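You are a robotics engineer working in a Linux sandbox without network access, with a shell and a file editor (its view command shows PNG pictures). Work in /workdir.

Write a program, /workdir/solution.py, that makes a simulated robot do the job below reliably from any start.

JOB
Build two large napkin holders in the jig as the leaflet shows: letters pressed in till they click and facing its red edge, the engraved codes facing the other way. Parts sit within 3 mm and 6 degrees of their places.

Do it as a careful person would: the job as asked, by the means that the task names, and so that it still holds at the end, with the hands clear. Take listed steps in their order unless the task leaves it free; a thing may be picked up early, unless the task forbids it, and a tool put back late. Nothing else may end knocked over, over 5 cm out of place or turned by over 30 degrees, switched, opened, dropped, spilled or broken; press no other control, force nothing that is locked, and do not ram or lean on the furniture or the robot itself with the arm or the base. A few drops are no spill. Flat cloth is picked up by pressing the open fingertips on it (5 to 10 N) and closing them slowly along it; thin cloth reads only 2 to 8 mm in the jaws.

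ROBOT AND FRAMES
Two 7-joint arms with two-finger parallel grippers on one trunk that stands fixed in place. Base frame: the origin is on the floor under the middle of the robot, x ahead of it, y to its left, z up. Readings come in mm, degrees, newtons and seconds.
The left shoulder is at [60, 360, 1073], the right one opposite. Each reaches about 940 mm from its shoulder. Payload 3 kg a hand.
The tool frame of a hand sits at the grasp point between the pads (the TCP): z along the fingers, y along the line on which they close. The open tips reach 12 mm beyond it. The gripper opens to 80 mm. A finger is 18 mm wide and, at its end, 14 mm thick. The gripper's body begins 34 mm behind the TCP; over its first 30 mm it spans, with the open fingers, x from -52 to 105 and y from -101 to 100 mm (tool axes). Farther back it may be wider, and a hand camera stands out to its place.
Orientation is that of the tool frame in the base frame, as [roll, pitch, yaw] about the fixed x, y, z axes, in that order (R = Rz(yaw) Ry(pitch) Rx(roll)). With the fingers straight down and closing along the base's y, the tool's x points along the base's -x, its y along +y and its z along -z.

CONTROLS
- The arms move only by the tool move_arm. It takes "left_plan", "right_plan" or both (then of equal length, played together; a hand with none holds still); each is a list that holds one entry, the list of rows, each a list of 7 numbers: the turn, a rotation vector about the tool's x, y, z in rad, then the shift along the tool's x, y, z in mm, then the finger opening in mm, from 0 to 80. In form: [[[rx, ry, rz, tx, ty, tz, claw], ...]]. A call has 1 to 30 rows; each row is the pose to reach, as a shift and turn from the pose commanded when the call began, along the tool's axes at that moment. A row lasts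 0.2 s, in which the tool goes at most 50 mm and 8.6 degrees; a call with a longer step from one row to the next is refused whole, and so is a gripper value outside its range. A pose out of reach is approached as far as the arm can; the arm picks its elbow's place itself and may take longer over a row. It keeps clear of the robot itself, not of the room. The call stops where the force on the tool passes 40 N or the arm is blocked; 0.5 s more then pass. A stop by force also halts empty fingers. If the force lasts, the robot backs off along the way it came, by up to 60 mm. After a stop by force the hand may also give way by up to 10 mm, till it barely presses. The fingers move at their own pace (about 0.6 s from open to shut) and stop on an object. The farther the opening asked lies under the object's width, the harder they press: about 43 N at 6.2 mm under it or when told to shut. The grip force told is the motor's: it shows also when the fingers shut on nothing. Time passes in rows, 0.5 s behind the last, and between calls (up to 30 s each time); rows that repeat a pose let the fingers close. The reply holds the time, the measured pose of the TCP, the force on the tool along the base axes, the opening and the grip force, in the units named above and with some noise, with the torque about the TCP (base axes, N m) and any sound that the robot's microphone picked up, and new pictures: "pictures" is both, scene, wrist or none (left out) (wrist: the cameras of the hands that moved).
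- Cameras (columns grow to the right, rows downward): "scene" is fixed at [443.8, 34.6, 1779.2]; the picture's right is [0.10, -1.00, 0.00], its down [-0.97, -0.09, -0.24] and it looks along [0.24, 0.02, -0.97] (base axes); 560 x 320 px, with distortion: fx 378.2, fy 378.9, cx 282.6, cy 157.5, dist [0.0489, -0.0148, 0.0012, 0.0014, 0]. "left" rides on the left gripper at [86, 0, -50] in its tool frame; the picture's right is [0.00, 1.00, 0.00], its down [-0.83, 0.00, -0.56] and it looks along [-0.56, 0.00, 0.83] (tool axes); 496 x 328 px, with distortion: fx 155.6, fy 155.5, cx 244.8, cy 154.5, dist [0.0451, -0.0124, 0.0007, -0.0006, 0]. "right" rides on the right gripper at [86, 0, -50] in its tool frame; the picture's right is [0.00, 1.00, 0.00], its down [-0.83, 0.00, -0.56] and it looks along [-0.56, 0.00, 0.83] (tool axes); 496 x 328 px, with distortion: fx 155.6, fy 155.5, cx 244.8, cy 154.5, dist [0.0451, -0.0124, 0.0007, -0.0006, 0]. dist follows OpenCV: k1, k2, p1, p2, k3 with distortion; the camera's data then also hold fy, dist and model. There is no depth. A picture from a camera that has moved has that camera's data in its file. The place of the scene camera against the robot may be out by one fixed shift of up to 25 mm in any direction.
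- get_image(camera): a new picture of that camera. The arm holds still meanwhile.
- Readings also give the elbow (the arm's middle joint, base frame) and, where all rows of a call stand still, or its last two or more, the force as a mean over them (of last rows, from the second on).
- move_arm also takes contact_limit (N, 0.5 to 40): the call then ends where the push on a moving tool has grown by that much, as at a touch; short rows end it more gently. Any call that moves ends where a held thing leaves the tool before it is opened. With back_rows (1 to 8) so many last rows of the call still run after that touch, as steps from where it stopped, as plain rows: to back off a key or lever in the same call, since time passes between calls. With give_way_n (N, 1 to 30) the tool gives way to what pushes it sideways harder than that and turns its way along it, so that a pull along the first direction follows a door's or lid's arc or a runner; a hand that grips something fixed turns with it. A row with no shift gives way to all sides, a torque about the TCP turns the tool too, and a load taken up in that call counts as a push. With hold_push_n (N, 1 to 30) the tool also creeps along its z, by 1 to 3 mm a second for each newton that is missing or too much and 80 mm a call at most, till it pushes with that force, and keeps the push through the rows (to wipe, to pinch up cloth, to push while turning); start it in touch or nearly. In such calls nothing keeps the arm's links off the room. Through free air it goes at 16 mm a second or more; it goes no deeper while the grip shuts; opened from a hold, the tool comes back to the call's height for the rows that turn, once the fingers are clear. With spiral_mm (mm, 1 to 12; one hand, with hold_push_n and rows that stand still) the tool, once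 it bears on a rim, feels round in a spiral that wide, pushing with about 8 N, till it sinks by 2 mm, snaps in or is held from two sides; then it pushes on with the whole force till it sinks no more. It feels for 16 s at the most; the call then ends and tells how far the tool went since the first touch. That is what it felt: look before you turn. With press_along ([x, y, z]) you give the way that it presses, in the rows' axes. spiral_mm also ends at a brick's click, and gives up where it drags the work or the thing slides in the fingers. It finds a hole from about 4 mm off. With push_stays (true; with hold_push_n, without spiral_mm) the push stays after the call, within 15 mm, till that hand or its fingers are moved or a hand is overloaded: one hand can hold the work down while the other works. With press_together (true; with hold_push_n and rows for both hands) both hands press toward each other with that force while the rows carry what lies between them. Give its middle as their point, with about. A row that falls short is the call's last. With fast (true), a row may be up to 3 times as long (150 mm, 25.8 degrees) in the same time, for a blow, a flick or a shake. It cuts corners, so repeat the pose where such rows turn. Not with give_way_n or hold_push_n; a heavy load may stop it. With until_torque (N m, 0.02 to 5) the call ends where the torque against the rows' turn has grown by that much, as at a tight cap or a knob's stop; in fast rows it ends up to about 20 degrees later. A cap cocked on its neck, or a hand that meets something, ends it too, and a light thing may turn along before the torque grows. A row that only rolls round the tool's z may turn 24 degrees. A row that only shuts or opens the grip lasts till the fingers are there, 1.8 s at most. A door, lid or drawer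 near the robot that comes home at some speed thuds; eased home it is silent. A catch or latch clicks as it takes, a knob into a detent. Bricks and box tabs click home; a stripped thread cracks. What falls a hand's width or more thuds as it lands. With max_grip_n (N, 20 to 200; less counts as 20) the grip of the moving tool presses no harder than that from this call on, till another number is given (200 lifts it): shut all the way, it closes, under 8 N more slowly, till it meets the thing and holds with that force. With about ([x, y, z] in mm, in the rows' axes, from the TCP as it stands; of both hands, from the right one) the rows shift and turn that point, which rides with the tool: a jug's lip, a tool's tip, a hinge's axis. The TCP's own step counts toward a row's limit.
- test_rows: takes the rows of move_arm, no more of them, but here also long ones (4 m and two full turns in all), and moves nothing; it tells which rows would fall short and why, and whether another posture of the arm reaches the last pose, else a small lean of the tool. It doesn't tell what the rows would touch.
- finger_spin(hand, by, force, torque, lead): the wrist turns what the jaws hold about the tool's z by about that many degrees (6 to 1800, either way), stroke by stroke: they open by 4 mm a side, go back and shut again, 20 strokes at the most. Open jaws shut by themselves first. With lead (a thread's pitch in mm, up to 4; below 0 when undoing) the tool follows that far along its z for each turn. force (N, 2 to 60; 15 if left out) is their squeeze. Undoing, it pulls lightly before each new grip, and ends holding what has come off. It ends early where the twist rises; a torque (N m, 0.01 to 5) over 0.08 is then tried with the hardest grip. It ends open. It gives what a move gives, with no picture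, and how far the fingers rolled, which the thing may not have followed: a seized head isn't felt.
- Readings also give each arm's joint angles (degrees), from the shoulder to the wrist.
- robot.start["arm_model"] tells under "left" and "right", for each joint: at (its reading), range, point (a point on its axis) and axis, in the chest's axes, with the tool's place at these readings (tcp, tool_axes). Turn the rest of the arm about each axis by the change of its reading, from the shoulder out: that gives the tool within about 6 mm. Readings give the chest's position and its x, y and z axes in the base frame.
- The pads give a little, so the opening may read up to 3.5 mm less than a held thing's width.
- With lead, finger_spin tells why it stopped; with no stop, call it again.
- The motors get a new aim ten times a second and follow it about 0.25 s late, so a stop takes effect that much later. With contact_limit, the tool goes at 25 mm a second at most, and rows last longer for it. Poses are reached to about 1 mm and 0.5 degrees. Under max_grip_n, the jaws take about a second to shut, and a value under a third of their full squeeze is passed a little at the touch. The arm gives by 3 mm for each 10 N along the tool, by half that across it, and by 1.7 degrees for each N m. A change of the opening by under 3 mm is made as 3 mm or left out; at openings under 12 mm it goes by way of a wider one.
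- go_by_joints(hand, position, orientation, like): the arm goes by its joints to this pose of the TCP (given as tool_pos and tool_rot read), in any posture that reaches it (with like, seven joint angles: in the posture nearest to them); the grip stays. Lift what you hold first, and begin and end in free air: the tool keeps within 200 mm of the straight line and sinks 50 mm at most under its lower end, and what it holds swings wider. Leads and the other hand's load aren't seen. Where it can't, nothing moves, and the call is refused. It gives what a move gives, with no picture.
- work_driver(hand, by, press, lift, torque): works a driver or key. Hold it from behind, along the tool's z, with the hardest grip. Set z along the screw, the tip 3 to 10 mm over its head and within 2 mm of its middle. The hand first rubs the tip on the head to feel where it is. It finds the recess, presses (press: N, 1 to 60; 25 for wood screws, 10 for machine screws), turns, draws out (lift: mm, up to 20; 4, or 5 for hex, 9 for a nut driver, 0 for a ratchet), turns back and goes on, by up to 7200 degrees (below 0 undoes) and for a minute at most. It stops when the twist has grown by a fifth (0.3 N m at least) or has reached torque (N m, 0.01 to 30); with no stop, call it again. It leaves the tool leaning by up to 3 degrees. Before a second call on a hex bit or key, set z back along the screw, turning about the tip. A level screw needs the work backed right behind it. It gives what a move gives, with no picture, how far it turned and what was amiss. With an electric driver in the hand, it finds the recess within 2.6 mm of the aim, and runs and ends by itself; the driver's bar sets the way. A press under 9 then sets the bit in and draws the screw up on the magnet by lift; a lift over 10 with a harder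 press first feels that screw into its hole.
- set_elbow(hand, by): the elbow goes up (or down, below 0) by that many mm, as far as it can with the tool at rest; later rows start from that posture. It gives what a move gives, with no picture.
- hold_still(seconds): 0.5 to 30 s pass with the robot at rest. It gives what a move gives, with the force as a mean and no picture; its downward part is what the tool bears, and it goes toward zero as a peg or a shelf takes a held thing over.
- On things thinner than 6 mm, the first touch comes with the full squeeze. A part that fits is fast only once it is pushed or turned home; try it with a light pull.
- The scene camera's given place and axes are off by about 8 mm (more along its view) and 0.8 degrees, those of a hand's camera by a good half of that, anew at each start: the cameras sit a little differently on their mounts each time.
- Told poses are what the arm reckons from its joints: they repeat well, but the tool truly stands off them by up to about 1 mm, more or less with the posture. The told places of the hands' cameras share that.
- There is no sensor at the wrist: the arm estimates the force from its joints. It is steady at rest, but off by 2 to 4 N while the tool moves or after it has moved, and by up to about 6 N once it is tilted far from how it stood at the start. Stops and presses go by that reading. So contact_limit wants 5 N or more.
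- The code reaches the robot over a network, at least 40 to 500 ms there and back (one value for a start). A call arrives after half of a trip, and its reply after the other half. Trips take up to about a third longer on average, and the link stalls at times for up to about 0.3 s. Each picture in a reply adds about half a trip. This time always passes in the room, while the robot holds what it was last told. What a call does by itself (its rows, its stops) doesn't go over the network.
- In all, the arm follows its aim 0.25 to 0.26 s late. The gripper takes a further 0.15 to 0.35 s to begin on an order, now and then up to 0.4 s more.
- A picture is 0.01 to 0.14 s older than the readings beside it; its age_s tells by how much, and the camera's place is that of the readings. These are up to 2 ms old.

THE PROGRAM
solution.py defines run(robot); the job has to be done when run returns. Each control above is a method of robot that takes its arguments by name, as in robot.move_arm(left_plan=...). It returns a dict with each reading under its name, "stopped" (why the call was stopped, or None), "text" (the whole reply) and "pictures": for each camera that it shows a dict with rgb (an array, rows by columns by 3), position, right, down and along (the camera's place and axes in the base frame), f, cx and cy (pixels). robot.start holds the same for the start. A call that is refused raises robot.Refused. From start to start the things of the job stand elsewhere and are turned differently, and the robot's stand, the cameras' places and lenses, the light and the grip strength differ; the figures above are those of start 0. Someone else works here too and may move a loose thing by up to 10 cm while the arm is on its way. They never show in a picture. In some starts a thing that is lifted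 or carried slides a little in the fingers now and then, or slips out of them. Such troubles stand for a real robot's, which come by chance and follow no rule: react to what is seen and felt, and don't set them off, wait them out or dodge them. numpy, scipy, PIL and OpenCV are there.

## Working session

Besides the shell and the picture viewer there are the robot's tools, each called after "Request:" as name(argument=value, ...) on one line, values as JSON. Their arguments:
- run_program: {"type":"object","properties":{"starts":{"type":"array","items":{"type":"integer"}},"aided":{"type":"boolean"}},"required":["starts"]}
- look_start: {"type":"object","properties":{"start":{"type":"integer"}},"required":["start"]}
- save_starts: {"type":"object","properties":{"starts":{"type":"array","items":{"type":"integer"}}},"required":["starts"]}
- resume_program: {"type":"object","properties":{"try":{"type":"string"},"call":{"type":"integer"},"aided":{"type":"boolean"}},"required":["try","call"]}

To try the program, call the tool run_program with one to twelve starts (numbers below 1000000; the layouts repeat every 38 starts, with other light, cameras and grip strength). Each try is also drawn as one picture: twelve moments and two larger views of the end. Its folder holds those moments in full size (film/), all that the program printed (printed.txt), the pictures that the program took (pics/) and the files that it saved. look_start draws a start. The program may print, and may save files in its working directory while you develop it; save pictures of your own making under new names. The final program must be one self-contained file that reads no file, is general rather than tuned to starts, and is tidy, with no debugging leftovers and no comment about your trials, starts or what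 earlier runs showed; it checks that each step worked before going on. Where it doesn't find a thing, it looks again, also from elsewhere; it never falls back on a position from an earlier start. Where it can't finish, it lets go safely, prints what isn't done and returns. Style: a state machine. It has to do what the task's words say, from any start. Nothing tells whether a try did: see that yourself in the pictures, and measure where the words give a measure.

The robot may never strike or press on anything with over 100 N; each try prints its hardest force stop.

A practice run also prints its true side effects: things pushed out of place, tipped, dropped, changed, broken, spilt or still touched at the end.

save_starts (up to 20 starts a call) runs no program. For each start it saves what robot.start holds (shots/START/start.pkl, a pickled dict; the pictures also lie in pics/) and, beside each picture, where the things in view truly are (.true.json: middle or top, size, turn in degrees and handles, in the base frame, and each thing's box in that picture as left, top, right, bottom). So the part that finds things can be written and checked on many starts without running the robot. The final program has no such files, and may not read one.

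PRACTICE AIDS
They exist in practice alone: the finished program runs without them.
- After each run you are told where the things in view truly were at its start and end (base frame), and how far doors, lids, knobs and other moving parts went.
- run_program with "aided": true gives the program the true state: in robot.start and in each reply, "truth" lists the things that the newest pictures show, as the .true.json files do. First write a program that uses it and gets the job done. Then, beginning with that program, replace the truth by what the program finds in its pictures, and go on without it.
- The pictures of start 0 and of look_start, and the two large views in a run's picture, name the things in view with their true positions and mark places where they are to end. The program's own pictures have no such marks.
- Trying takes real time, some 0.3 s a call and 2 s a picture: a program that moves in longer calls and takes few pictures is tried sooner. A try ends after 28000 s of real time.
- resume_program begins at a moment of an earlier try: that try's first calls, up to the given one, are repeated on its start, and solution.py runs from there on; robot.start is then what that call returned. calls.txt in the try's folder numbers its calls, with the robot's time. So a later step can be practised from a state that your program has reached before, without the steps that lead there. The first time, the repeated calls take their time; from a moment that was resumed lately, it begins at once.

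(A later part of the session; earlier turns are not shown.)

Request:
run_program(starts=[200,201,202,203,204,205,206,207,208,209,210,211])

```text
start 200: the program ran to its end; ended at 2558 s after 1412 calls; force stops 0; side effects: none; picture: runs/090_start200/film.png
truly, at the start (base frame, mm): large slotted foot middle [605.0, 270.0, 758.0], turned -90.0 degrees; large engraved plate middle [695.0, 270.0, 804.0], turned -90.0 degrees; large drilled plate middle [828.0, 270.0, 797.0], turned -90.0 degrees; large slotted foot middle [605.0, -360.0, 758.0], turned -90.0 degrees; large engraved plate middle [695.0, -360.0, 804.0], turned -90.0 degrees; large drilled plate middle [827.0, -360.0, 797.0], turned -90.0 degrees; large letter k middle [676.0, 96.0, 755.0], turned -90.0 degrees; large letter n middle [676.0, 24.0, 755.0], turned -90.0 degrees; large digit eight middle [608.0, 60.0, 755.0], turned -90.0 degrees; large digit five middle [608.0, 112.0, 755.0], turned -90.0 degrees; large digit eight middle [608.0, 8.0, 755.0], turned -90.0 degrees; large letter k middle [676.0, -186.0, 755.0], turned -90.0 degrees; large letter n middle [676.0, -114.0, 755.0], turned -90.0 degrees; large digit eight middle [608.0, -98.0, 755.0], turned -90.0 degrees; large digit five middle [608.0, -202.0, 755.0], turned -90.0 degrees; large digit eight middle [608.0, -150.0, 755.0], turned -90.0 degrees
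truly, at the end (base frame, mm): large slotted foot middle [805.0, 50.0, 753.0], turned -90.0 degrees; large engraved plate middle [827.0, 50.0, 806.0], turned 90.0 degrees; large drilled plate middle [783.0, -140.0, 805.0], turned -89.0 degrees; large slotted foot middle [805.0, -140.0, 753.0], turned -90.0 degrees; large engraved plate middle [827.0, -139.0, 806.0], turned 91.0 degrees; large drilled plate middle [783.0, 51.0, 805.0], turned -90.0 degrees; large letter k middle [779.0, 71.0, 830.0], turned -90.0 degrees; large letter n middle [779.0, 32.0, 830.0], turned -90.0 degrees; large digit eight middle [779.0, 74.0, 785.0], turned -90.0 degrees; large digit five middle [779.0, 52.0, 785.0], turned -90.0 degrees; large digit eight middle [779.0, 29.0, 785.0], turned -90.0 degrees; large letter k middle [779.0, -120.0, 830.0], turned -89.0 degrees; large letter n middle [780.0, -160.0, 830.0], turned -89.0 degrees; large digit eight middle [780.0, -162.0, 785.0], turned -89.0 degrees; large digit five middle [779.0, -140.0, 785.0], turned -89.0 degrees; large digit eight middle [779.0, -117.0, 785.0], turned -89.0 degrees
take (right last 8): the right hand did not get hold of it
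install (right N): it has slid in the fingers
Both napkin holders are built.

start 201: the program ran to its end; ended at 2032 s after 1106 calls; force stops 0; side effects: none; picture: runs/090_start201/film.png
truly, at the start (base frame, mm): large slotted foot middle [605.0, 220.0, 758.0], turned -90.0 degrees; large engraved plate middle [695.0, 220.0, 804.0], turned -90.0 degrees; large drilled plate middle [828.0, 220.0, 797.0], turned -90.0 degrees; large slotted foot middle [605.0, -410.0, 758.0], turned -90.0 degrees; large engraved plate middle [695.0, -410.0, 804.0], turned -90.0 degrees; large drilled plate middle [827.0, -410.0, 797.0], turned -90.0 degrees; large letter k middle [676.0, 46.0, 755.0], turned -90.0 degrees; large letter n middle [676.0, -26.0, 755.0], turned -90.0 degrees; large digit eight middle [608.0, 10.0, 755.0], turned -90.0 degrees; large digit five middle [608.0, 62.0, 755.0], turned -90.0 degrees; large digit eight middle [608.0, -42.0, 755.0], turned -90.0 degrees; large letter k middle [676.0, -236.0, 755.0], turned -90.0 degrees; large letter n middle [676.0, -164.0, 755.0], turned -90.0 degrees; large digit eight middle [608.0, -148.0, 755.0], turned -90.0 degrees; large digit five middle [608.0, -252.0, 755.0], turned -90.0 degrees; large digit eight middle [608.0, -200.0, 755.0], turned -90.0 degrees
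truly, at the end (base frame, mm): large slotted foot middle [805.0, 0.0, 753.0], turned -90.0 degrees; large engraved plate middle [827.0, 0.0, 806.0], turned 89.0 degrees; large drilled plate middle [783.0, -190.0, 805.0], turned -89.0 degrees; large slotted foot middle [805.0, -190.0, 753.0], turned -90.0 degrees; large engraved plate middle [827.0, -189.0, 806.0], turned 91.0 degrees; large drilled plate middle [783.0, 1.0, 805.0], turned -91.0 degrees; large letter k middle [780.0, 21.0, 830.0], turned -91.0 degrees; large letter n middle [779.0, -18.0, 830.0], turned -91.0 degrees; large digit eight middle [780.0, 24.0, 785.0], turned -91.0 degrees; large digit five middle [780.0, 2.0, 785.0], turned -91.0 degrees; large digit eight middle [779.0, -21.0, 785.0], turned -91.0 degrees; large letter k middle [779.0, -170.0, 830.0], turned -89.0 degrees; large letter n middle [779.0, -209.0, 830.0], turned -89.0 degrees; large digit eight middle [780.0, -212.0, 785.0], turned -89.0 degrees; large digit five middle [779.0, -189.0, 785.0], turned -89.0 degrees; large digit eight middle [779.0, -167.0, 785.0], turned -89.0 degrees
Both napkin holders are built.

start 202: the program ran to its end; ended at 3902 s after 2122 calls; force stops 1, the hardest at 40 N; side effects: none; picture: runs/090_start202/film.png
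truly, at the start (base frame, mm): large slotted foot middle [605.0, 420.0, 758.0], turned -90.0 degrees; large engraved plate middle [695.0, 420.0, 804.0], turned -90.0 degrees; large drilled plate middle [828.0, 420.0, 797.0], turned -90.0 degrees; large slotted foot middle [605.0, -210.0, 758.0], turned -90.0 degrees; large engraved plate middle [695.0, -210.0, 804.0], turned -90.0 degrees; large drilled plate middle [827.0, -210.0, 797.0], turned -90.0 degrees; large letter k middle [676.0, 246.0, 755.0], turned -90.0 degrees; large letter n middle [676.0, 174.0, 755.0], turned -90.0 degrees; large digit eight middle [608.0, 210.0, 755.0], turned -90.0 degrees; large digit five middle [608.0, 262.0, 755.0], turned -90.0 degrees; large digit eight middle [608.0, 158.0, 755.0], turned -90.0 degrees; large letter k middle [676.0, -36.0, 755.0], turned -90.0 degrees; large letter n middle [676.0, 36.0, 755.0], turned -90.0 degrees; large digit eight middle [608.0, 52.0, 755.0], turned -90.0 degrees; large digit five middle [608.0, -52.0, 755.0], turned -90.0 degrees; large digit eight middle [608.0, 0.0, 755.0], turned -90.0 degrees
truly, at the end (base frame, mm): large slotted foot middle [805.0, 199.0, 753.0], turned -90.0 degrees; large engraved plate middle [828.0, 200.0, 806.0], turned 90.0 degrees; large drilled plate middle [783.0, 10.0, 805.0], turned -89.0 degrees; large slotted foot middle [805.0, 10.0, 753.0], turned -90.0 degrees; large engraved plate middle [827.0, 11.0, 806.0], turned 90.0 degrees; large drilled plate middle [783.0, 200.0, 805.0], turned -91.0 degrees; large letter k middle [780.0, 220.0, 830.0], turned -91.0 degrees; large letter n middle [779.0, 181.0, 830.0], turned -91.0 degrees; large digit eight middle [780.0, 223.0, 785.0], turned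 -91.0 degrees; large digit eight middle [779.0, 178.0, 785.0], turned -91.0 degrees; large letter k middle [779.0, 30.0, 830.0], turned -89.0 degrees; large letter n middle [780.0, -9.0, 830.0], turned 91.0 degrees; large digit eight middle [780.0, -12.0, 785.0], turned -89.0 degrees; large digit five middle [779.0, 11.0, 785.0], turned -89.0 degrees; large digit eight middle [779.0, 33.0, 785.0], turned -89.0 degrees
install (right N): it did not click
restock (right N): the right hand did not get hold of it
install (right N): it has slid in the fingers
install (right N): it has slid in the fingers
install (left engraved plate): its tabs did not find their slots
Both napkin holders are built.

start 203: the program ran to its end; ended at 2093 s after 1209 calls; force stops 0; side effects: none; picture: runs/090_start203/film.png
truly, at the start (base frame, mm): large slotted foot middle [605.0, 220.0, 758.0], turned -90.0 degrees; large engraved plate middle [695.0, 220.0, 804.0], turned -90.0 degrees; large drilled plate middle [828.0, 220.0, 797.0], turned -90.0 degrees; large slotted foot middle [605.0, -410.0, 758.0], turned -90.0 degrees; large engraved plate middle [695.0, -410.0, 804.0], turned -90.0 degrees; large drilled plate middle [827.0, -410.0, 797.0], turned -90.0 degrees; large letter k middle [676.0, 46.0, 755.0], turned -90.0 degrees; large letter n middle [676.0, -26.0, 755.0], turned -90.0 degrees; large digit eight middle [608.0, 10.0, 755.0], turned -90.0 degrees; large digit five middle [608.0, 62.0, 755.0], turned -90.0 degrees; large digit eight middle [608.0, -42.0, 755.0], turned -90.0 degrees; large letter k middle [676.0, -236.0, 755.0], turned -90.0 degrees; large letter n middle [676.0, -164.0, 755.0], turned -90.0 degrees; large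 digit eight middle [608.0, -148.0, 755.0], turned -90.0 degrees; large digit five middle [608.0, -252.0, 755.0], turned -90.0 degrees; large digit eight middle [608.0, -200.0, 755.0], turned -90.0 degrees
truly, at the end (base frame, mm): large slotted foot middle [805.0, 0.0, 753.0], turned -90.0 degrees; large engraved plate middle [827.0, 0.0, 806.0], turned 90.0 degrees; large drilled plate middle [783.0, -191.0, 805.0], turned -90.0 degrees; large slotted foot middle [805.0, -191.0, 753.0], turned -90.0 degrees; large engraved plate middle [827.0, -191.0, 806.0], turned 90.0 degrees; large drilled plate middle [783.0, 1.0, 805.0], turned -90.0 degrees; large letter k middle [779.0, 21.0, 830.0], turned -90.0 degrees; large letter n middle [779.0, -18.0, 830.0], turned -90.0 degrees; large digit eight middle [779.0, -21.0, 785.0], turned -90.0 degrees; large letter k middle [779.0, -170.0, 830.0], turned -90.0 degrees; large letter n middle [780.0, -210.0, 830.0], turned -90.0 degrees; large digit eight middle [780.0, -213.0, 785.0], turned -90.0 degrees; large digit five middle [779.0, -190.0, 785.0], turned -90.0 degrees; large digit eight middle [779.0, -168.0, 785.0], turned -90.0 degrees
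install (left drilled plate): it slipped out of the right hand
Both napkin holders are built.

start 204: the program ran to its end; ended at 4338 s after 2582 calls; force stops 0; side effects: none; picture: runs/090_start204/film.png
truly, at the start (base frame, mm): large slotted foot middle [605.0, 270.0, 758.0], turned -90.0 degrees; large engraved plate middle [695.0, 270.0, 804.0], turned -90.0 degrees; large drilled plate middle [828.0, 270.0, 797.0], turned -90.0 degrees; large slotted foot middle [605.0, -360.0, 758.0], turned -90.0 degrees; large engraved plate middle [695.0, -360.0, 804.0], turned -90.0 degrees; large drilled plate middle [827.0, -360.0, 797.0], turned -90.0 degrees; large letter k middle [676.0, 96.0, 755.0], turned -90.0 degrees; large letter n middle [676.0, 24.0, 755.0], turned -90.0 degrees; large digit eight middle [608.0, 60.0, 755.0], turned -90.0 degrees; large digit five middle [608.0, 112.0, 755.0], turned -90.0 degrees; large digit eight middle [608.0, 8.0, 755.0], turned -90.0 degrees; large letter k middle [676.0, -186.0, 755.0], turned -90.0 degrees; large letter n middle [676.0, -114.0, 755.0], turned -90.0 degrees; large digit eight middle [608.0, -98.0, 755.0], turned -90.0 degrees; large digit five middle [608.0, -202.0, 755.0], turned -90.0 degrees; large digit eight middle [608.0, -150.0, 755.0], turned -90.0 degrees
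truly, at the end (base frame, mm): large slotted foot middle [805.0, 50.0, 753.0], turned -90.0 degrees; large engraved plate middle [828.0, 50.0, 806.0], turned 90.0 degrees; large drilled plate middle [783.0, -140.0, 805.0], turned -89.0 degrees; large slotted foot middle [805.0, -140.0, 753.0], turned -90.0 degrees; large engraved plate middle [827.0, -140.0, 806.0], turned 90.0 degrees; large drilled plate middle [783.0, 51.0, 805.0], turned -90.0 degrees; large letter k middle [780.0, 71.0, 830.0], turned -90.0 degrees; large letter n middle [779.0, 32.0, 830.0], turned -90.0 degrees; large letter k middle [779.0, -120.0, 830.0], turned -89.0 degrees; large letter n middle [779.0, -159.0, 830.0], turned -89.0 degrees; large digit eight middle [769.0, -163.0, 759.0], turned 103.0 degrees
install (left first 8): it did not click
recover (left first 8): it slipped out of the left hand
install (left first 8): it slipped out of the left hand
take (left last 8): it slipped out of the left hand
install (right last 8): it slipped out of the right hand
search (right last 8): it was not found
search (right last 8): it was not found
search (right last 8): it was not found
restock (right last 8): there is no room to grip it
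restock (right last 8): there is no room to grip it
restock (right last 8): there is no room to grip it
restock (right last 8): there is no room to grip it
restock (right last 8): there is no room to grip it
restock (right last 8): there is no room to grip it
restock (right last 8): there is no room to grip it
restock (right last 8): there is no room to grip it
Not done: the right last 8 is not fitted

start 205: the program ran to its end; ended at 2208 s after 1238 calls; force stops 0; side effects: none; picture: runs/090_start205/film.png
truly, at the start (base frame, mm): large slotted foot middle [605.0, 270.0, 758.0], turned -90.0 degrees; large engraved plate middle [695.0, 270.0, 804.0], turned -90.0 degrees; large drilled plate middle [828.0, 270.0, 797.0], turned -90.0 degrees; large slotted foot middle [605.0, -360.0, 758.0], turned -90.0 degrees; large engraved plate middle [695.0, -360.0, 804.0], turned -90.0 degrees; large drilled plate middle [827.0, -360.0, 797.0], turned -90.0 degrees; large letter k middle [676.0, 96.0, 755.0], turned -90.0 degrees; large letter n middle [676.0, 24.0, 755.0], turned -90.0 degrees; large digit eight middle [608.0, 60.0, 755.0], turned -90.0 degrees; large digit five middle [608.0, 112.0, 755.0], turned -90.0 degrees; large digit eight middle [608.0, 8.0, 755.0], turned -90.0 degrees; large letter k middle [676.0, -186.0, 755.0], turned -90.0 degrees; large letter n middle [676.0, -114.0, 755.0], turned -90.0 degrees; large digit eight middle [608.0, -98.0, 755.0], turned -90.0 degrees; large digit five middle [608.0, -202.0, 755.0], turned -90.0 degrees; large digit eight middle [608.0, -150.0, 755.0], turned -90.0 degrees
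truly, at the end (base frame, mm): large slotted foot middle [805.0, 50.0, 753.0], turned -90.0 degrees; large engraved plate middle [827.0, 50.0, 806.0], turned 90.0 degrees; large drilled plate middle [783.0, -141.0, 805.0], turned -89.0 degrees; large slotted foot middle [805.0, -140.0, 753.0], turned -90.0 degrees; large engraved plate middle [827.0, -140.0, 806.0], turned 90.0 degrees; large drilled plate middle [783.0, 51.0, 805.0], turned -91.0 degrees; large letter k middle [780.0, 71.0, 830.0], turned -91.0 degrees; large letter n middle [779.0, 32.0, 830.0], turned -91.0 degrees; large digit eight middle [779.0, 29.0, 785.0], turned -91.0 degrees; large letter k middle [779.0, -120.0, 830.0], turned -89.0 degrees; large letter n middle [779.0, -160.0, 830.0], turned -89.0 degrees; large digit eight middle [779.0, -162.0, 785.0], turned -89.0 degrees; large digit five middle [779.0, -140.0, 785.0], turned -89.0 degrees; large digit eight middle [779.0, -117.0, 785.0], turned -89.0 degrees
install (right first 8): it has slid in the fingers
Both napkin holders are built.

start 206: the program ran to its end; ended at 3048 s after 1479 calls; force stops 0; side effects: none; picture: runs/090_start206/film.png
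truly, at the start (base frame, mm): large slotted foot middle [555.0, 420.0, 758.0], turned -90.0 degrees; large engraved plate middle [645.0, 420.0, 804.0], turned -90.0 degrees; large drilled plate middle [778.0, 420.0, 797.0], turned -90.0 degrees; large slotted foot middle [555.0, -210.0, 758.0], turned -90.0 degrees; large engraved plate middle [645.0, -210.0, 804.0], turned -90.0 degrees; large drilled plate middle [777.0, -210.0, 797.0], turned -90.0 degrees; large letter k middle [626.0, 246.0, 755.0], turned -90.0 degrees; large letter n middle [626.0, 174.0, 755.0], turned -90.0 degrees; large digit eight middle [558.0, 210.0, 755.0], turned -90.0 degrees; large digit five middle [558.0, 262.0, 755.0], turned -90.0 degrees; large digit eight middle [558.0, 158.0, 755.0], turned -90.0 degrees; large letter k middle [626.0, -36.0, 755.0], turned -90.0 degrees; large letter n middle [626.0, 36.0, 755.0], turned -90.0 degrees; large digit eight middle [558.0, 52.0, 755.0], turned -90.0 degrees; large digit five middle [558.0, -52.0, 755.0], turned -90.0 degrees; large digit eight middle [558.0, 0.0, 755.0], turned -90.0 degrees
truly, at the end (base frame, mm): large slotted foot middle [755.0, 200.0, 753.0], turned -90.0 degrees; large engraved plate middle [777.0, 200.0, 806.0], turned 89.0 degrees; large drilled plate middle [733.0, 10.0, 805.0], turned -90.0 degrees; large slotted foot middle [755.0, 10.0, 753.0], turned -90.0 degrees; large engraved plate middle [777.0, 10.0, 806.0], turned 91.0 degrees; large drilled plate middle [733.0, 201.0, 805.0], turned -91.0 degrees; large letter k middle [730.0, 221.0, 830.0], turned -91.0 degrees; large letter n middle [729.0, 182.0, 830.0], turned -91.0 degrees; large digit eight middle [730.0, 224.0, 785.0], turned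 -91.0 degrees; large digit five middle [729.0, 202.0, 785.0], turned -91.0 degrees; large digit eight middle [729.0, 179.0, 785.0], turned -91.0 degrees; large letter k middle [729.0, 30.0, 830.0], turned -90.0 degrees; large letter n middle [729.0, -10.0, 830.0], turned -90.0 degrees; large digit eight middle [730.0, -12.0, 785.0], turned -90.0 degrees; large digit five middle [729.0, 10.0, 785.0], turned -90.0 degrees; large digit eight middle [729.0, 33.0, 785.0], turned -90.0 degrees
install (right engraved plate): its tabs did not find their slots
install (right engraved plate): its tabs did not find their slots
install (right engraved plate): its tabs did not find their slots
Both napkin holders are built.

start 207: the program ran to its end; ended at 2387 s after 1184 calls; force stops 0; side effects: none; picture: runs/090_start207/film.png
truly, at the start (base frame, mm): large slotted foot middle [655.0, 370.0, 758.0], turned -90.0 degrees; large engraved plate middle [745.0, 370.0, 804.0], turned -90.0 degrees; large drilled plate middle [878.0, 370.0, 797.0], turned -90.0 degrees; large slotted foot middle [655.0, -260.0, 758.0], turned -90.0 degrees; large engraved plate middle [745.0, -260.0, 804.0], turned -90.0 degrees; large drilled plate middle [877.0, -260.0, 797.0], turned -90.0 degrees; large letter k middle [726.0, 196.0, 755.0], turned -90.0 degrees; large letter n middle [726.0, 124.0, 755.0], turned -90.0 degrees; large digit eight middle [658.0, 160.0, 755.0], turned -90.0 degrees; large digit five middle [658.0, 212.0, 755.0], turned -90.0 degrees; large digit eight middle [658.0, 108.0, 755.0], turned -90.0 degrees; large letter k middle [726.0, -86.0, 755.0], turned -90.0 degrees; large letter n middle [726.0, -14.0, 755.0], turned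 -90.0 degrees; large digit eight middle [658.0, 2.0, 755.0], turned -90.0 degrees; large digit five middle [658.0, -102.0, 755.0], turned -90.0 degrees; large digit eight middle [658.0, -50.0, 755.0], turned -90.0 degrees
truly, at the end (base frame, mm): large slotted foot middle [855.0, 150.0, 753.0], turned -90.0 degrees; large engraved plate middle [877.0, 150.0, 806.0], turned 90.0 degrees; large drilled plate middle [832.0, -40.0, 805.0], turned -90.0 degrees; large slotted foot middle [854.0, -40.0, 753.0], turned -90.0 degrees; large engraved plate middle [877.0, -39.0, 806.0], turned 90.0 degrees; large drilled plate middle [833.0, 151.0, 805.0], turned -91.0 degrees; large letter k middle [830.0, 171.0, 830.0], turned -91.0 degrees; large letter n middle [829.0, 132.0, 830.0], turned -91.0 degrees; large letter k middle [829.0, -19.0, 830.0], turned -90.0 degrees; large letter n middle [829.0, -59.0, 830.0], turned -90.0 degrees
Both napkin holders are built.

start 208: the program ran to its end; ended at 3094 s after 1456 calls; force stops 0; side effects: none; picture: runs/090_start208/film.png
truly, at the start (base frame, mm): large slotted foot middle [605.0, 270.0, 758.0], turned -90.0 degrees; large engraved plate middle [695.0, 270.0, 804.0], turned -90.0 degrees; large drilled plate middle [828.0, 270.0, 797.0], turned -90.0 degrees; large slotted foot middle [605.0, -360.0, 758.0], turned -90.0 degrees; large engraved plate middle [695.0, -360.0, 804.0], turned -90.0 degrees; large drilled plate middle [827.0, -360.0, 797.0], turned -90.0 degrees; large letter k middle [676.0, 96.0, 755.0], turned -90.0 degrees; large letter n middle [676.0, 24.0, 755.0], turned -90.0 degrees; large digit eight middle [608.0, 60.0, 755.0], turned -90.0 degrees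; large digit five middle [608.0, 112.0, 755.0], turned -90.0 degrees; large digit eight middle [608.0, 8.0, 755.0], turned -90.0 degrees; large letter k middle [676.0, -186.0, 755.0], turned -90.0 degrees; large letter n middle [676.0, -114.0, 755.0], turned -90.0 degrees; large digit eight middle [608.0, -98.0, 755.0], turned -90.0 degrees; large digit five middle [608.0, -202.0, 755.0], turned -90.0 degrees; large digit eight middle [608.0, -150.0, 755.0], turned -90.0 degrees
truly, at the end (base frame, mm): large slotted foot middle [805.0, 50.0, 753.0], turned -90.0 degrees; large engraved plate middle [827.0, 49.0, 806.0], turned 89.0 degrees; large drilled plate middle [783.0, -141.0, 805.0], turned -89.0 degrees; large slotted foot middle [805.0, -140.0, 753.0], turned -90.0 degrees; large engraved plate middle [827.0, -140.0, 806.0], turned 90.0 degrees; large drilled plate middle [783.0, 50.0, 805.0], turned -91.0 degrees; large letter k middle [780.0, 71.0, 830.0], turned -91.0 degrees; large letter n middle [779.0, 31.0, 830.0], turned -91.0 degrees; large letter k middle [779.0, -120.0, 830.0], turned -89.0 degrees; large letter n middle [780.0, -160.0, 830.0], turned -89.0 degrees
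install (right foot): it slipped out of the right hand
find (right first 8): it is not where it was expected
restock (right first 8): it did not come free
restock (right first 8): it did not come free
Both napkin holders are built.

start 209: the program ran to its end; ended at 2125 s after 1101 calls; force stops 0; side effects: none; picture: runs/090_start209/film.png
truly, at the start (base frame, mm): large slotted foot middle [505.0, 270.0, 758.0], turned -90.0 degrees; large engraved plate middle [595.0, 270.0, 804.0], turned -90.0 degrees; large drilled plate middle [728.0, 270.0, 797.0], turned -90.0 degrees; large slotted foot middle [505.0, -360.0, 758.0], turned -90.0 degrees; large engraved plate middle [595.0, -360.0, 804.0], turned -90.0 degrees; large drilled plate middle [728.0, -360.0, 797.0], turned -90.0 degrees; large letter k middle [576.0, 96.0, 755.0], turned -90.0 degrees; large letter n middle [576.0, 24.0, 755.0], turned -90.0 degrees; large digit eight middle [508.0, 60.0, 755.0], turned -90.0 degrees; large digit five middle [508.0, 112.0, 755.0], turned -90.0 degrees; large digit eight middle [508.0, 8.0, 755.0], turned -90.0 degrees; large letter k middle [576.0, -186.0, 755.0], turned -90.0 degrees; large letter n middle [576.0, -114.0, 755.0], turned -90.0 degrees; large digit eight middle [508.0, -98.0, 755.0], turned -90.0 degrees; large digit five middle [508.0, -202.0, 755.0], turned -90.0 degrees; large digit eight middle [508.0, -150.0, 755.0], turned -90.0 degrees
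truly, at the end (base frame, mm): large slotted foot middle [705.0, 50.0, 753.0], turned -90.0 degrees; large engraved plate middle [727.0, 50.0, 806.0], turned 90.0 degrees; large drilled plate middle [683.0, -140.0, 805.0], turned -90.0 degrees; large slotted foot middle [705.0, -140.0, 753.0], turned -90.0 degrees; large engraved plate middle [727.0, -139.0, 806.0], turned 91.0 degrees; large drilled plate middle [683.0, 51.0, 805.0], turned -91.0 degrees; large letter k middle [680.0, 71.0, 830.0], turned -91.0 degrees; large letter n middle [679.0, 31.0, 830.0], turned -91.0 degrees; large digit eight middle [680.0, 74.0, 785.0], turned -91.0 degrees; large digit five middle [679.0, 51.0, 785.0], turned -91.0 degrees; large digit eight middle [679.0, 29.0, 785.0], turned -91.0 degrees; large letter k middle [679.0, -120.0, 830.0], turned -90.0 degrees; large letter n middle [679.0, -159.0, 830.0], turned -90.0 degrees; large digit eight middle [679.0, -162.0, 785.0], turned -90.0 degrees; large digit five middle [679.0, -140.0, 785.0], turned -90.0 degrees; large digit eight middle [679.0, -117.0, 785.0], turned -90.0 degrees
Both napkin holders are built.

start 210: the program ran to its end; ended at 2124 s after 1232 calls; force stops 0; side effects: none; picture: runs/090_start210/film.png
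truly, at the start (base frame, mm): large slotted foot middle [605.0, 270.0, 758.0], turned -90.0 degrees; large engraved plate middle [695.0, 270.0, 804.0], turned -90.0 degrees; large drilled plate middle [828.0, 270.0, 797.0], turned -90.0 degrees; large slotted foot middle [605.0, -360.0, 758.0], turned -90.0 degrees; large engraved plate middle [695.0, -360.0, 804.0], turned -90.0 degrees; large drilled plate middle [827.0, -360.0, 797.0], turned -90.0 degrees; large letter k middle [676.0, 96.0, 755.0], turned -90.0 degrees; large letter n middle [676.0, 24.0, 755.0], turned -90.0 degrees; large digit eight middle [608.0, 60.0, 755.0], turned -90.0 degrees; large digit five middle [608.0, 112.0, 755.0], turned -90.0 degrees; large digit eight middle [608.0, 8.0, 755.0], turned -90.0 degrees; large letter k middle [676.0, -186.0, 755.0], turned -90.0 degrees; large letter n middle [676.0, -114.0, 755.0], turned -90.0 degrees; large digit eight middle [608.0, -98.0, 755.0], turned -90.0 degrees; large digit five middle [608.0, -202.0, 755.0], turned -90.0 degrees; large digit eight middle [608.0, -150.0, 755.0], turned -90.0 degrees
truly, at the end (base frame, mm): large slotted foot middle [805.0, 50.0, 753.0], turned -90.0 degrees; large engraved plate middle [827.0, 50.0, 806.0], turned 89.0 degrees; large drilled plate middle [783.0, -141.0, 805.0], turned -89.0 degrees; large slotted foot middle [805.0, -140.0, 753.0], turned -90.0 degrees; large engraved plate middle [827.0, -140.0, 806.0], turned 90.0 degrees; large drilled plate middle [783.0, 50.0, 805.0], turned -91.0 degrees; large letter k middle [780.0, 71.0, 830.0], turned -91.0 degrees; large letter n middle [779.0, 31.0, 830.0], turned -91.0 degrees; large letter k middle [779.0, -120.0, 830.0],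 turned -89.0 degrees; large letter n middle [779.0, -160.0, 830.0], turned -89.0 degrees
install (left last 8): it has slid in the fingers
Both napkin holders are built.

start 211: the program ran to its end; ended at 4345 s after 2098 calls; force stops 0; side effects: none; picture: runs/090_start211/film.png
truly, at the start (base frame, mm): large slotted foot middle [555.0, 270.0, 758.0], turned -90.0 degrees; large engraved plate middle [645.0, 270.0, 804.0], turned -90.0 degrees; large drilled plate middle [778.0, 270.0, 797.0], turned -90.0 degrees; large slotted foot middle [555.0, -360.0, 758.0], turned -90.0 degrees; large engraved plate middle [645.0, -360.0, 804.0], turned -90.0 degrees; large drilled plate middle [777.0, -360.0, 797.0], turned -90.0 degrees; large letter k middle [626.0, 96.0, 755.0], turned -90.0 degrees; large letter n middle [626.0, 24.0, 755.0], turned -90.0 degrees; large digit eight middle [558.0, 60.0, 755.0], turned -90.0 degrees; large digit five middle [558.0, 112.0, 755.0], turned -90.0 degrees; large digit eight middle [558.0, 8.0, 755.0], turned -90.0 degrees; large letter k middle [626.0, -186.0, 755.0], turned -90.0 degrees; large letter n middle [626.0, -114.0, 755.0], turned -90.0 degrees; large digit eight middle [558.0, -98.0, 755.0], turned -90.0 degrees; large digit five middle [558.0, -202.0, 755.0], turned -90.0 degrees; large digit eight middle [558.0, -150.0, 755.0], turned -90.0 degrees
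truly, at the end (base frame, mm): large slotted foot middle [755.0, 50.0, 753.0], turned -90.0 degrees; large engraved plate middle [777.0, 50.0, 806.0], turned 90.0 degrees; large drilled plate middle [733.0, -141.0, 805.0], turned -89.0 degrees; large slotted foot middle [755.0, -141.0, 753.0], turned -90.0 degrees; large engraved plate middle [777.0, -140.0, 806.0], turned 90.0 degrees; large drilled plate middle [733.0, 50.0, 805.0], turned -91.0 degrees; large letter k middle [730.0, 71.0, 830.0], turned -91.0 degrees; large letter n middle [729.0, 31.0, 830.0], turned -91.0 degrees; large digit eight middle [730.0, 73.0, 785.0], turned -91.0 degrees; large digit five middle [730.0, 51.0, 785.0], turned -91.0 degrees; large digit eight middle [729.0, 28.0, 785.0], turned -91.0 degrees; large letter k middle [729.0, -120.0, 830.0], turned -89.0 degrees; large letter n middle [730.0, -160.0, 830.0], turned -89.0 degrees; large digit eight middle [730.0, -163.0, 785.0], turned -89.0 degrees; large digit five middle [729.0, -140.0, 785.0], turned -89.0 degrees; large digit eight middle [729.0, -118.0, 785.0], turned -89.0 degrees
install (right first 8): it has slid in the fingers
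take (right K): it slipped out of the right hand
restock (right K): it slipped out of the left hand
restock (right K): the right hand did not get hold of it
install (right K): it slipped out of the right hand
restock (right K): it slipped out of the left hand
take (left engraved plate): it slipped out of the left hand
install (right K): it did not click
restock (right K): it slipped out of the left hand
Both napkin holders are built.
```

```bash
cd /workdir; cmp solution.py clean_090.py && echo same; wc -l solution.py; ls runs | tail -14; ls runs/090_start204 runs/090_start204/film
```

```text
same
2388 solution.py
089_start163
089_start164
090_start200
090_start201
090_start202
090_start203
090_start204
090_start205
090_start206
090_start207
090_start208
090_start209
090_start210
090_start211
runs/090_start204:
calls.txt
film
film.png
pics
printed.txt
solution.py

runs/090_start204/film:
00_0s.png
01_100s.png
02_201s.png
03_475s.png
04_722s.png
05_1099s.png
06_1506s.png
07_2167s.png
08_2530s.png
09_3108s.png
10_3630s.png
11_4338s.png
```

View /workdir/runs/090_start204/film.png

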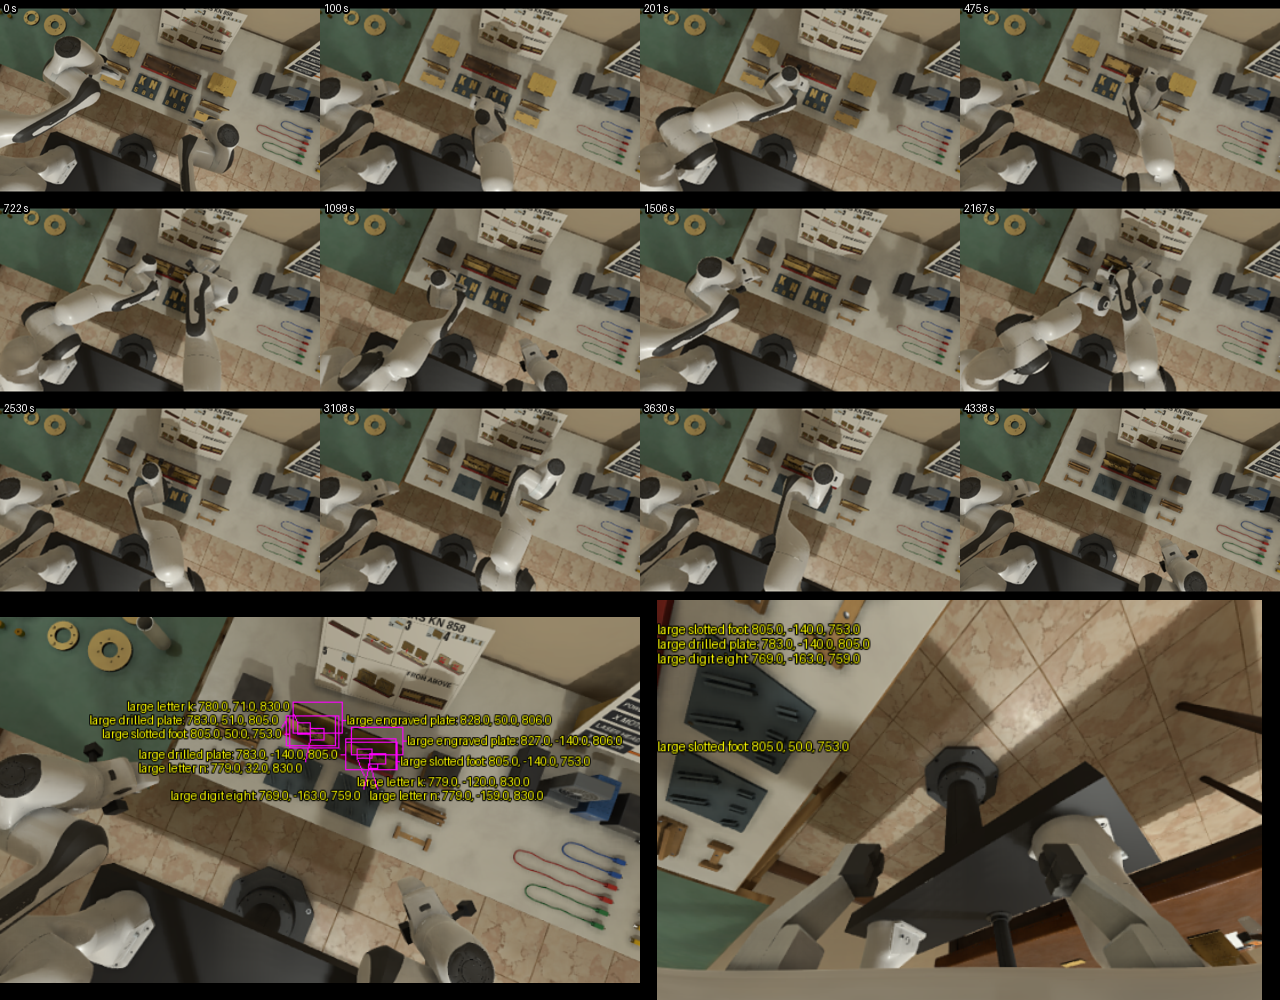

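View /workdir/runs/090_start211/film.png

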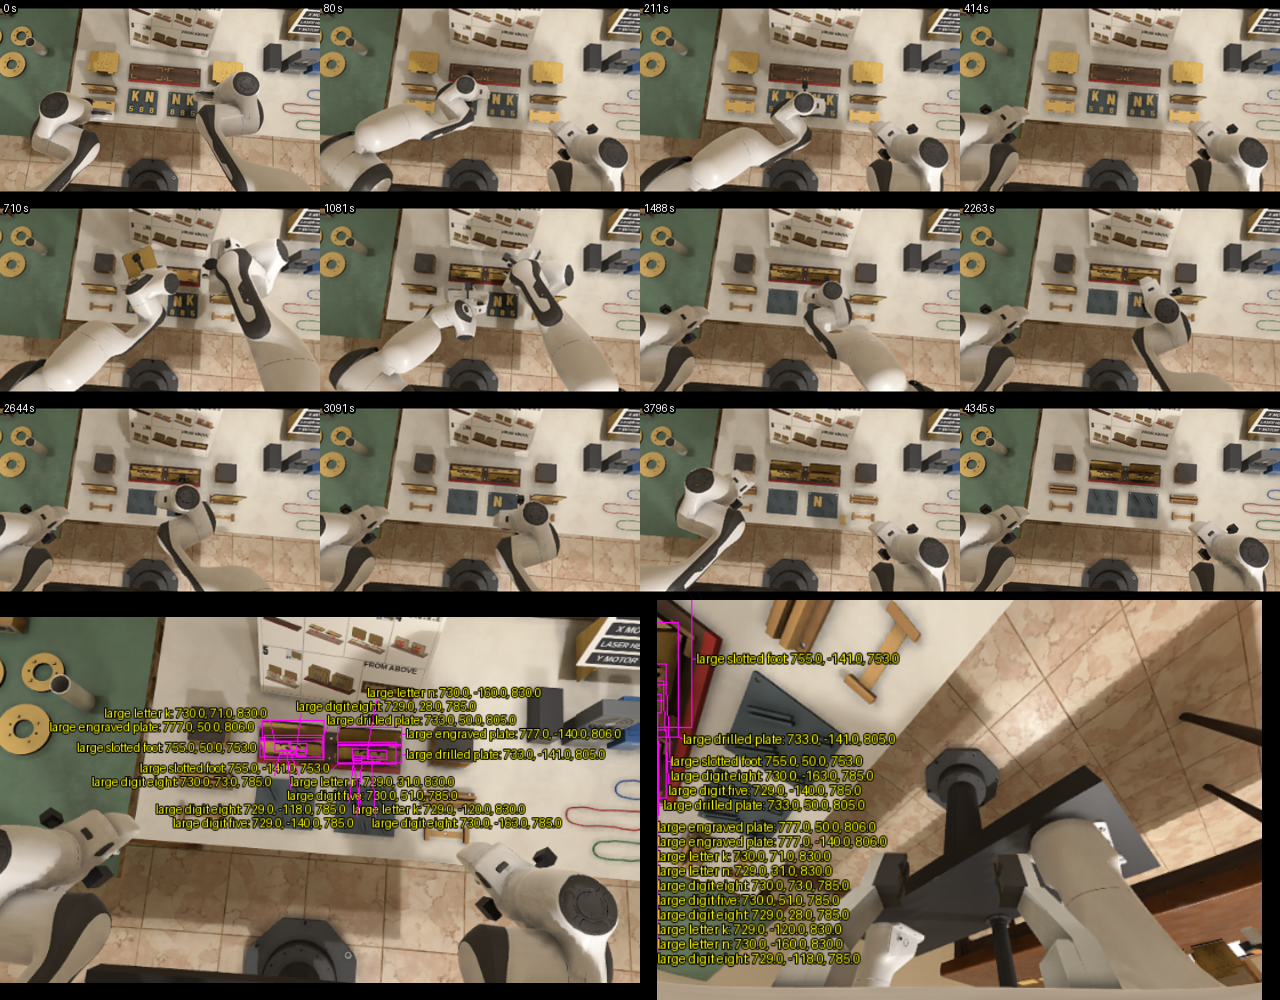

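```bash
cd /workdir; for s in 202 204 206 208 211; do echo == $s; cat runs/090_start$s/printed.txt; done
```

```text
== 202
install (right N): it did not click
restock (right N): the right hand did not get hold of it
install (right N): it has slid in the fingers
install (right N): it has slid in the fingers
install (left engraved plate): its tabs did not find their slots
Both napkin holders are built.
== 204
install (left first 8): it did not click
recover (left first 8): it slipped out of the left hand
install (left first 8): it slipped out of the left hand
take (left last 8): it slipped out of the left hand
install (right last 8): it slipped out of the right hand
search (right last 8): it was not found
search (right last 8): it was not found
search (right last 8): it was not found
restock (right last 8): there is no room to grip it
restock (right last 8): there is no room to grip it
restock (right last 8): there is no room to grip it
restock (right last 8): there is no room to grip it
restock (right last 8): there is no room to grip it
restock (right last 8): there is no room to grip it
restock (right last 8): there is no room to grip it
restock (right last 8): there is no room to grip it
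Not done: the right last 8 is not fitted
== 206
install (right engraved plate): its tabs did not find their slots
install (right engraved plate): its tabs did not find their slots
install (right engraved plate): its tabs did not find their slots
Both napkin holders are built.
== 208
install (right foot): it slipped out of the right hand
find (right first 8): it is not where it was expected
restock (right first 8): it did not come free
restock (right first 8): it did not come free
Both napkin holders are built.
== 211
install (right first 8): it has slid in the fingers
take (right K): it slipped out of the right hand
restock (right K): it slipped out of the left hand
restock (right K): the right hand did not get hold of it
install (right K): it slipped out of the right hand
restock (right K): it slipped out of the left hand
take (left engraved plate): it slipped out of the left hand
install (right K): it did not click
restock (right K): it slipped out of the left hand
Both napkin holders are built.
```

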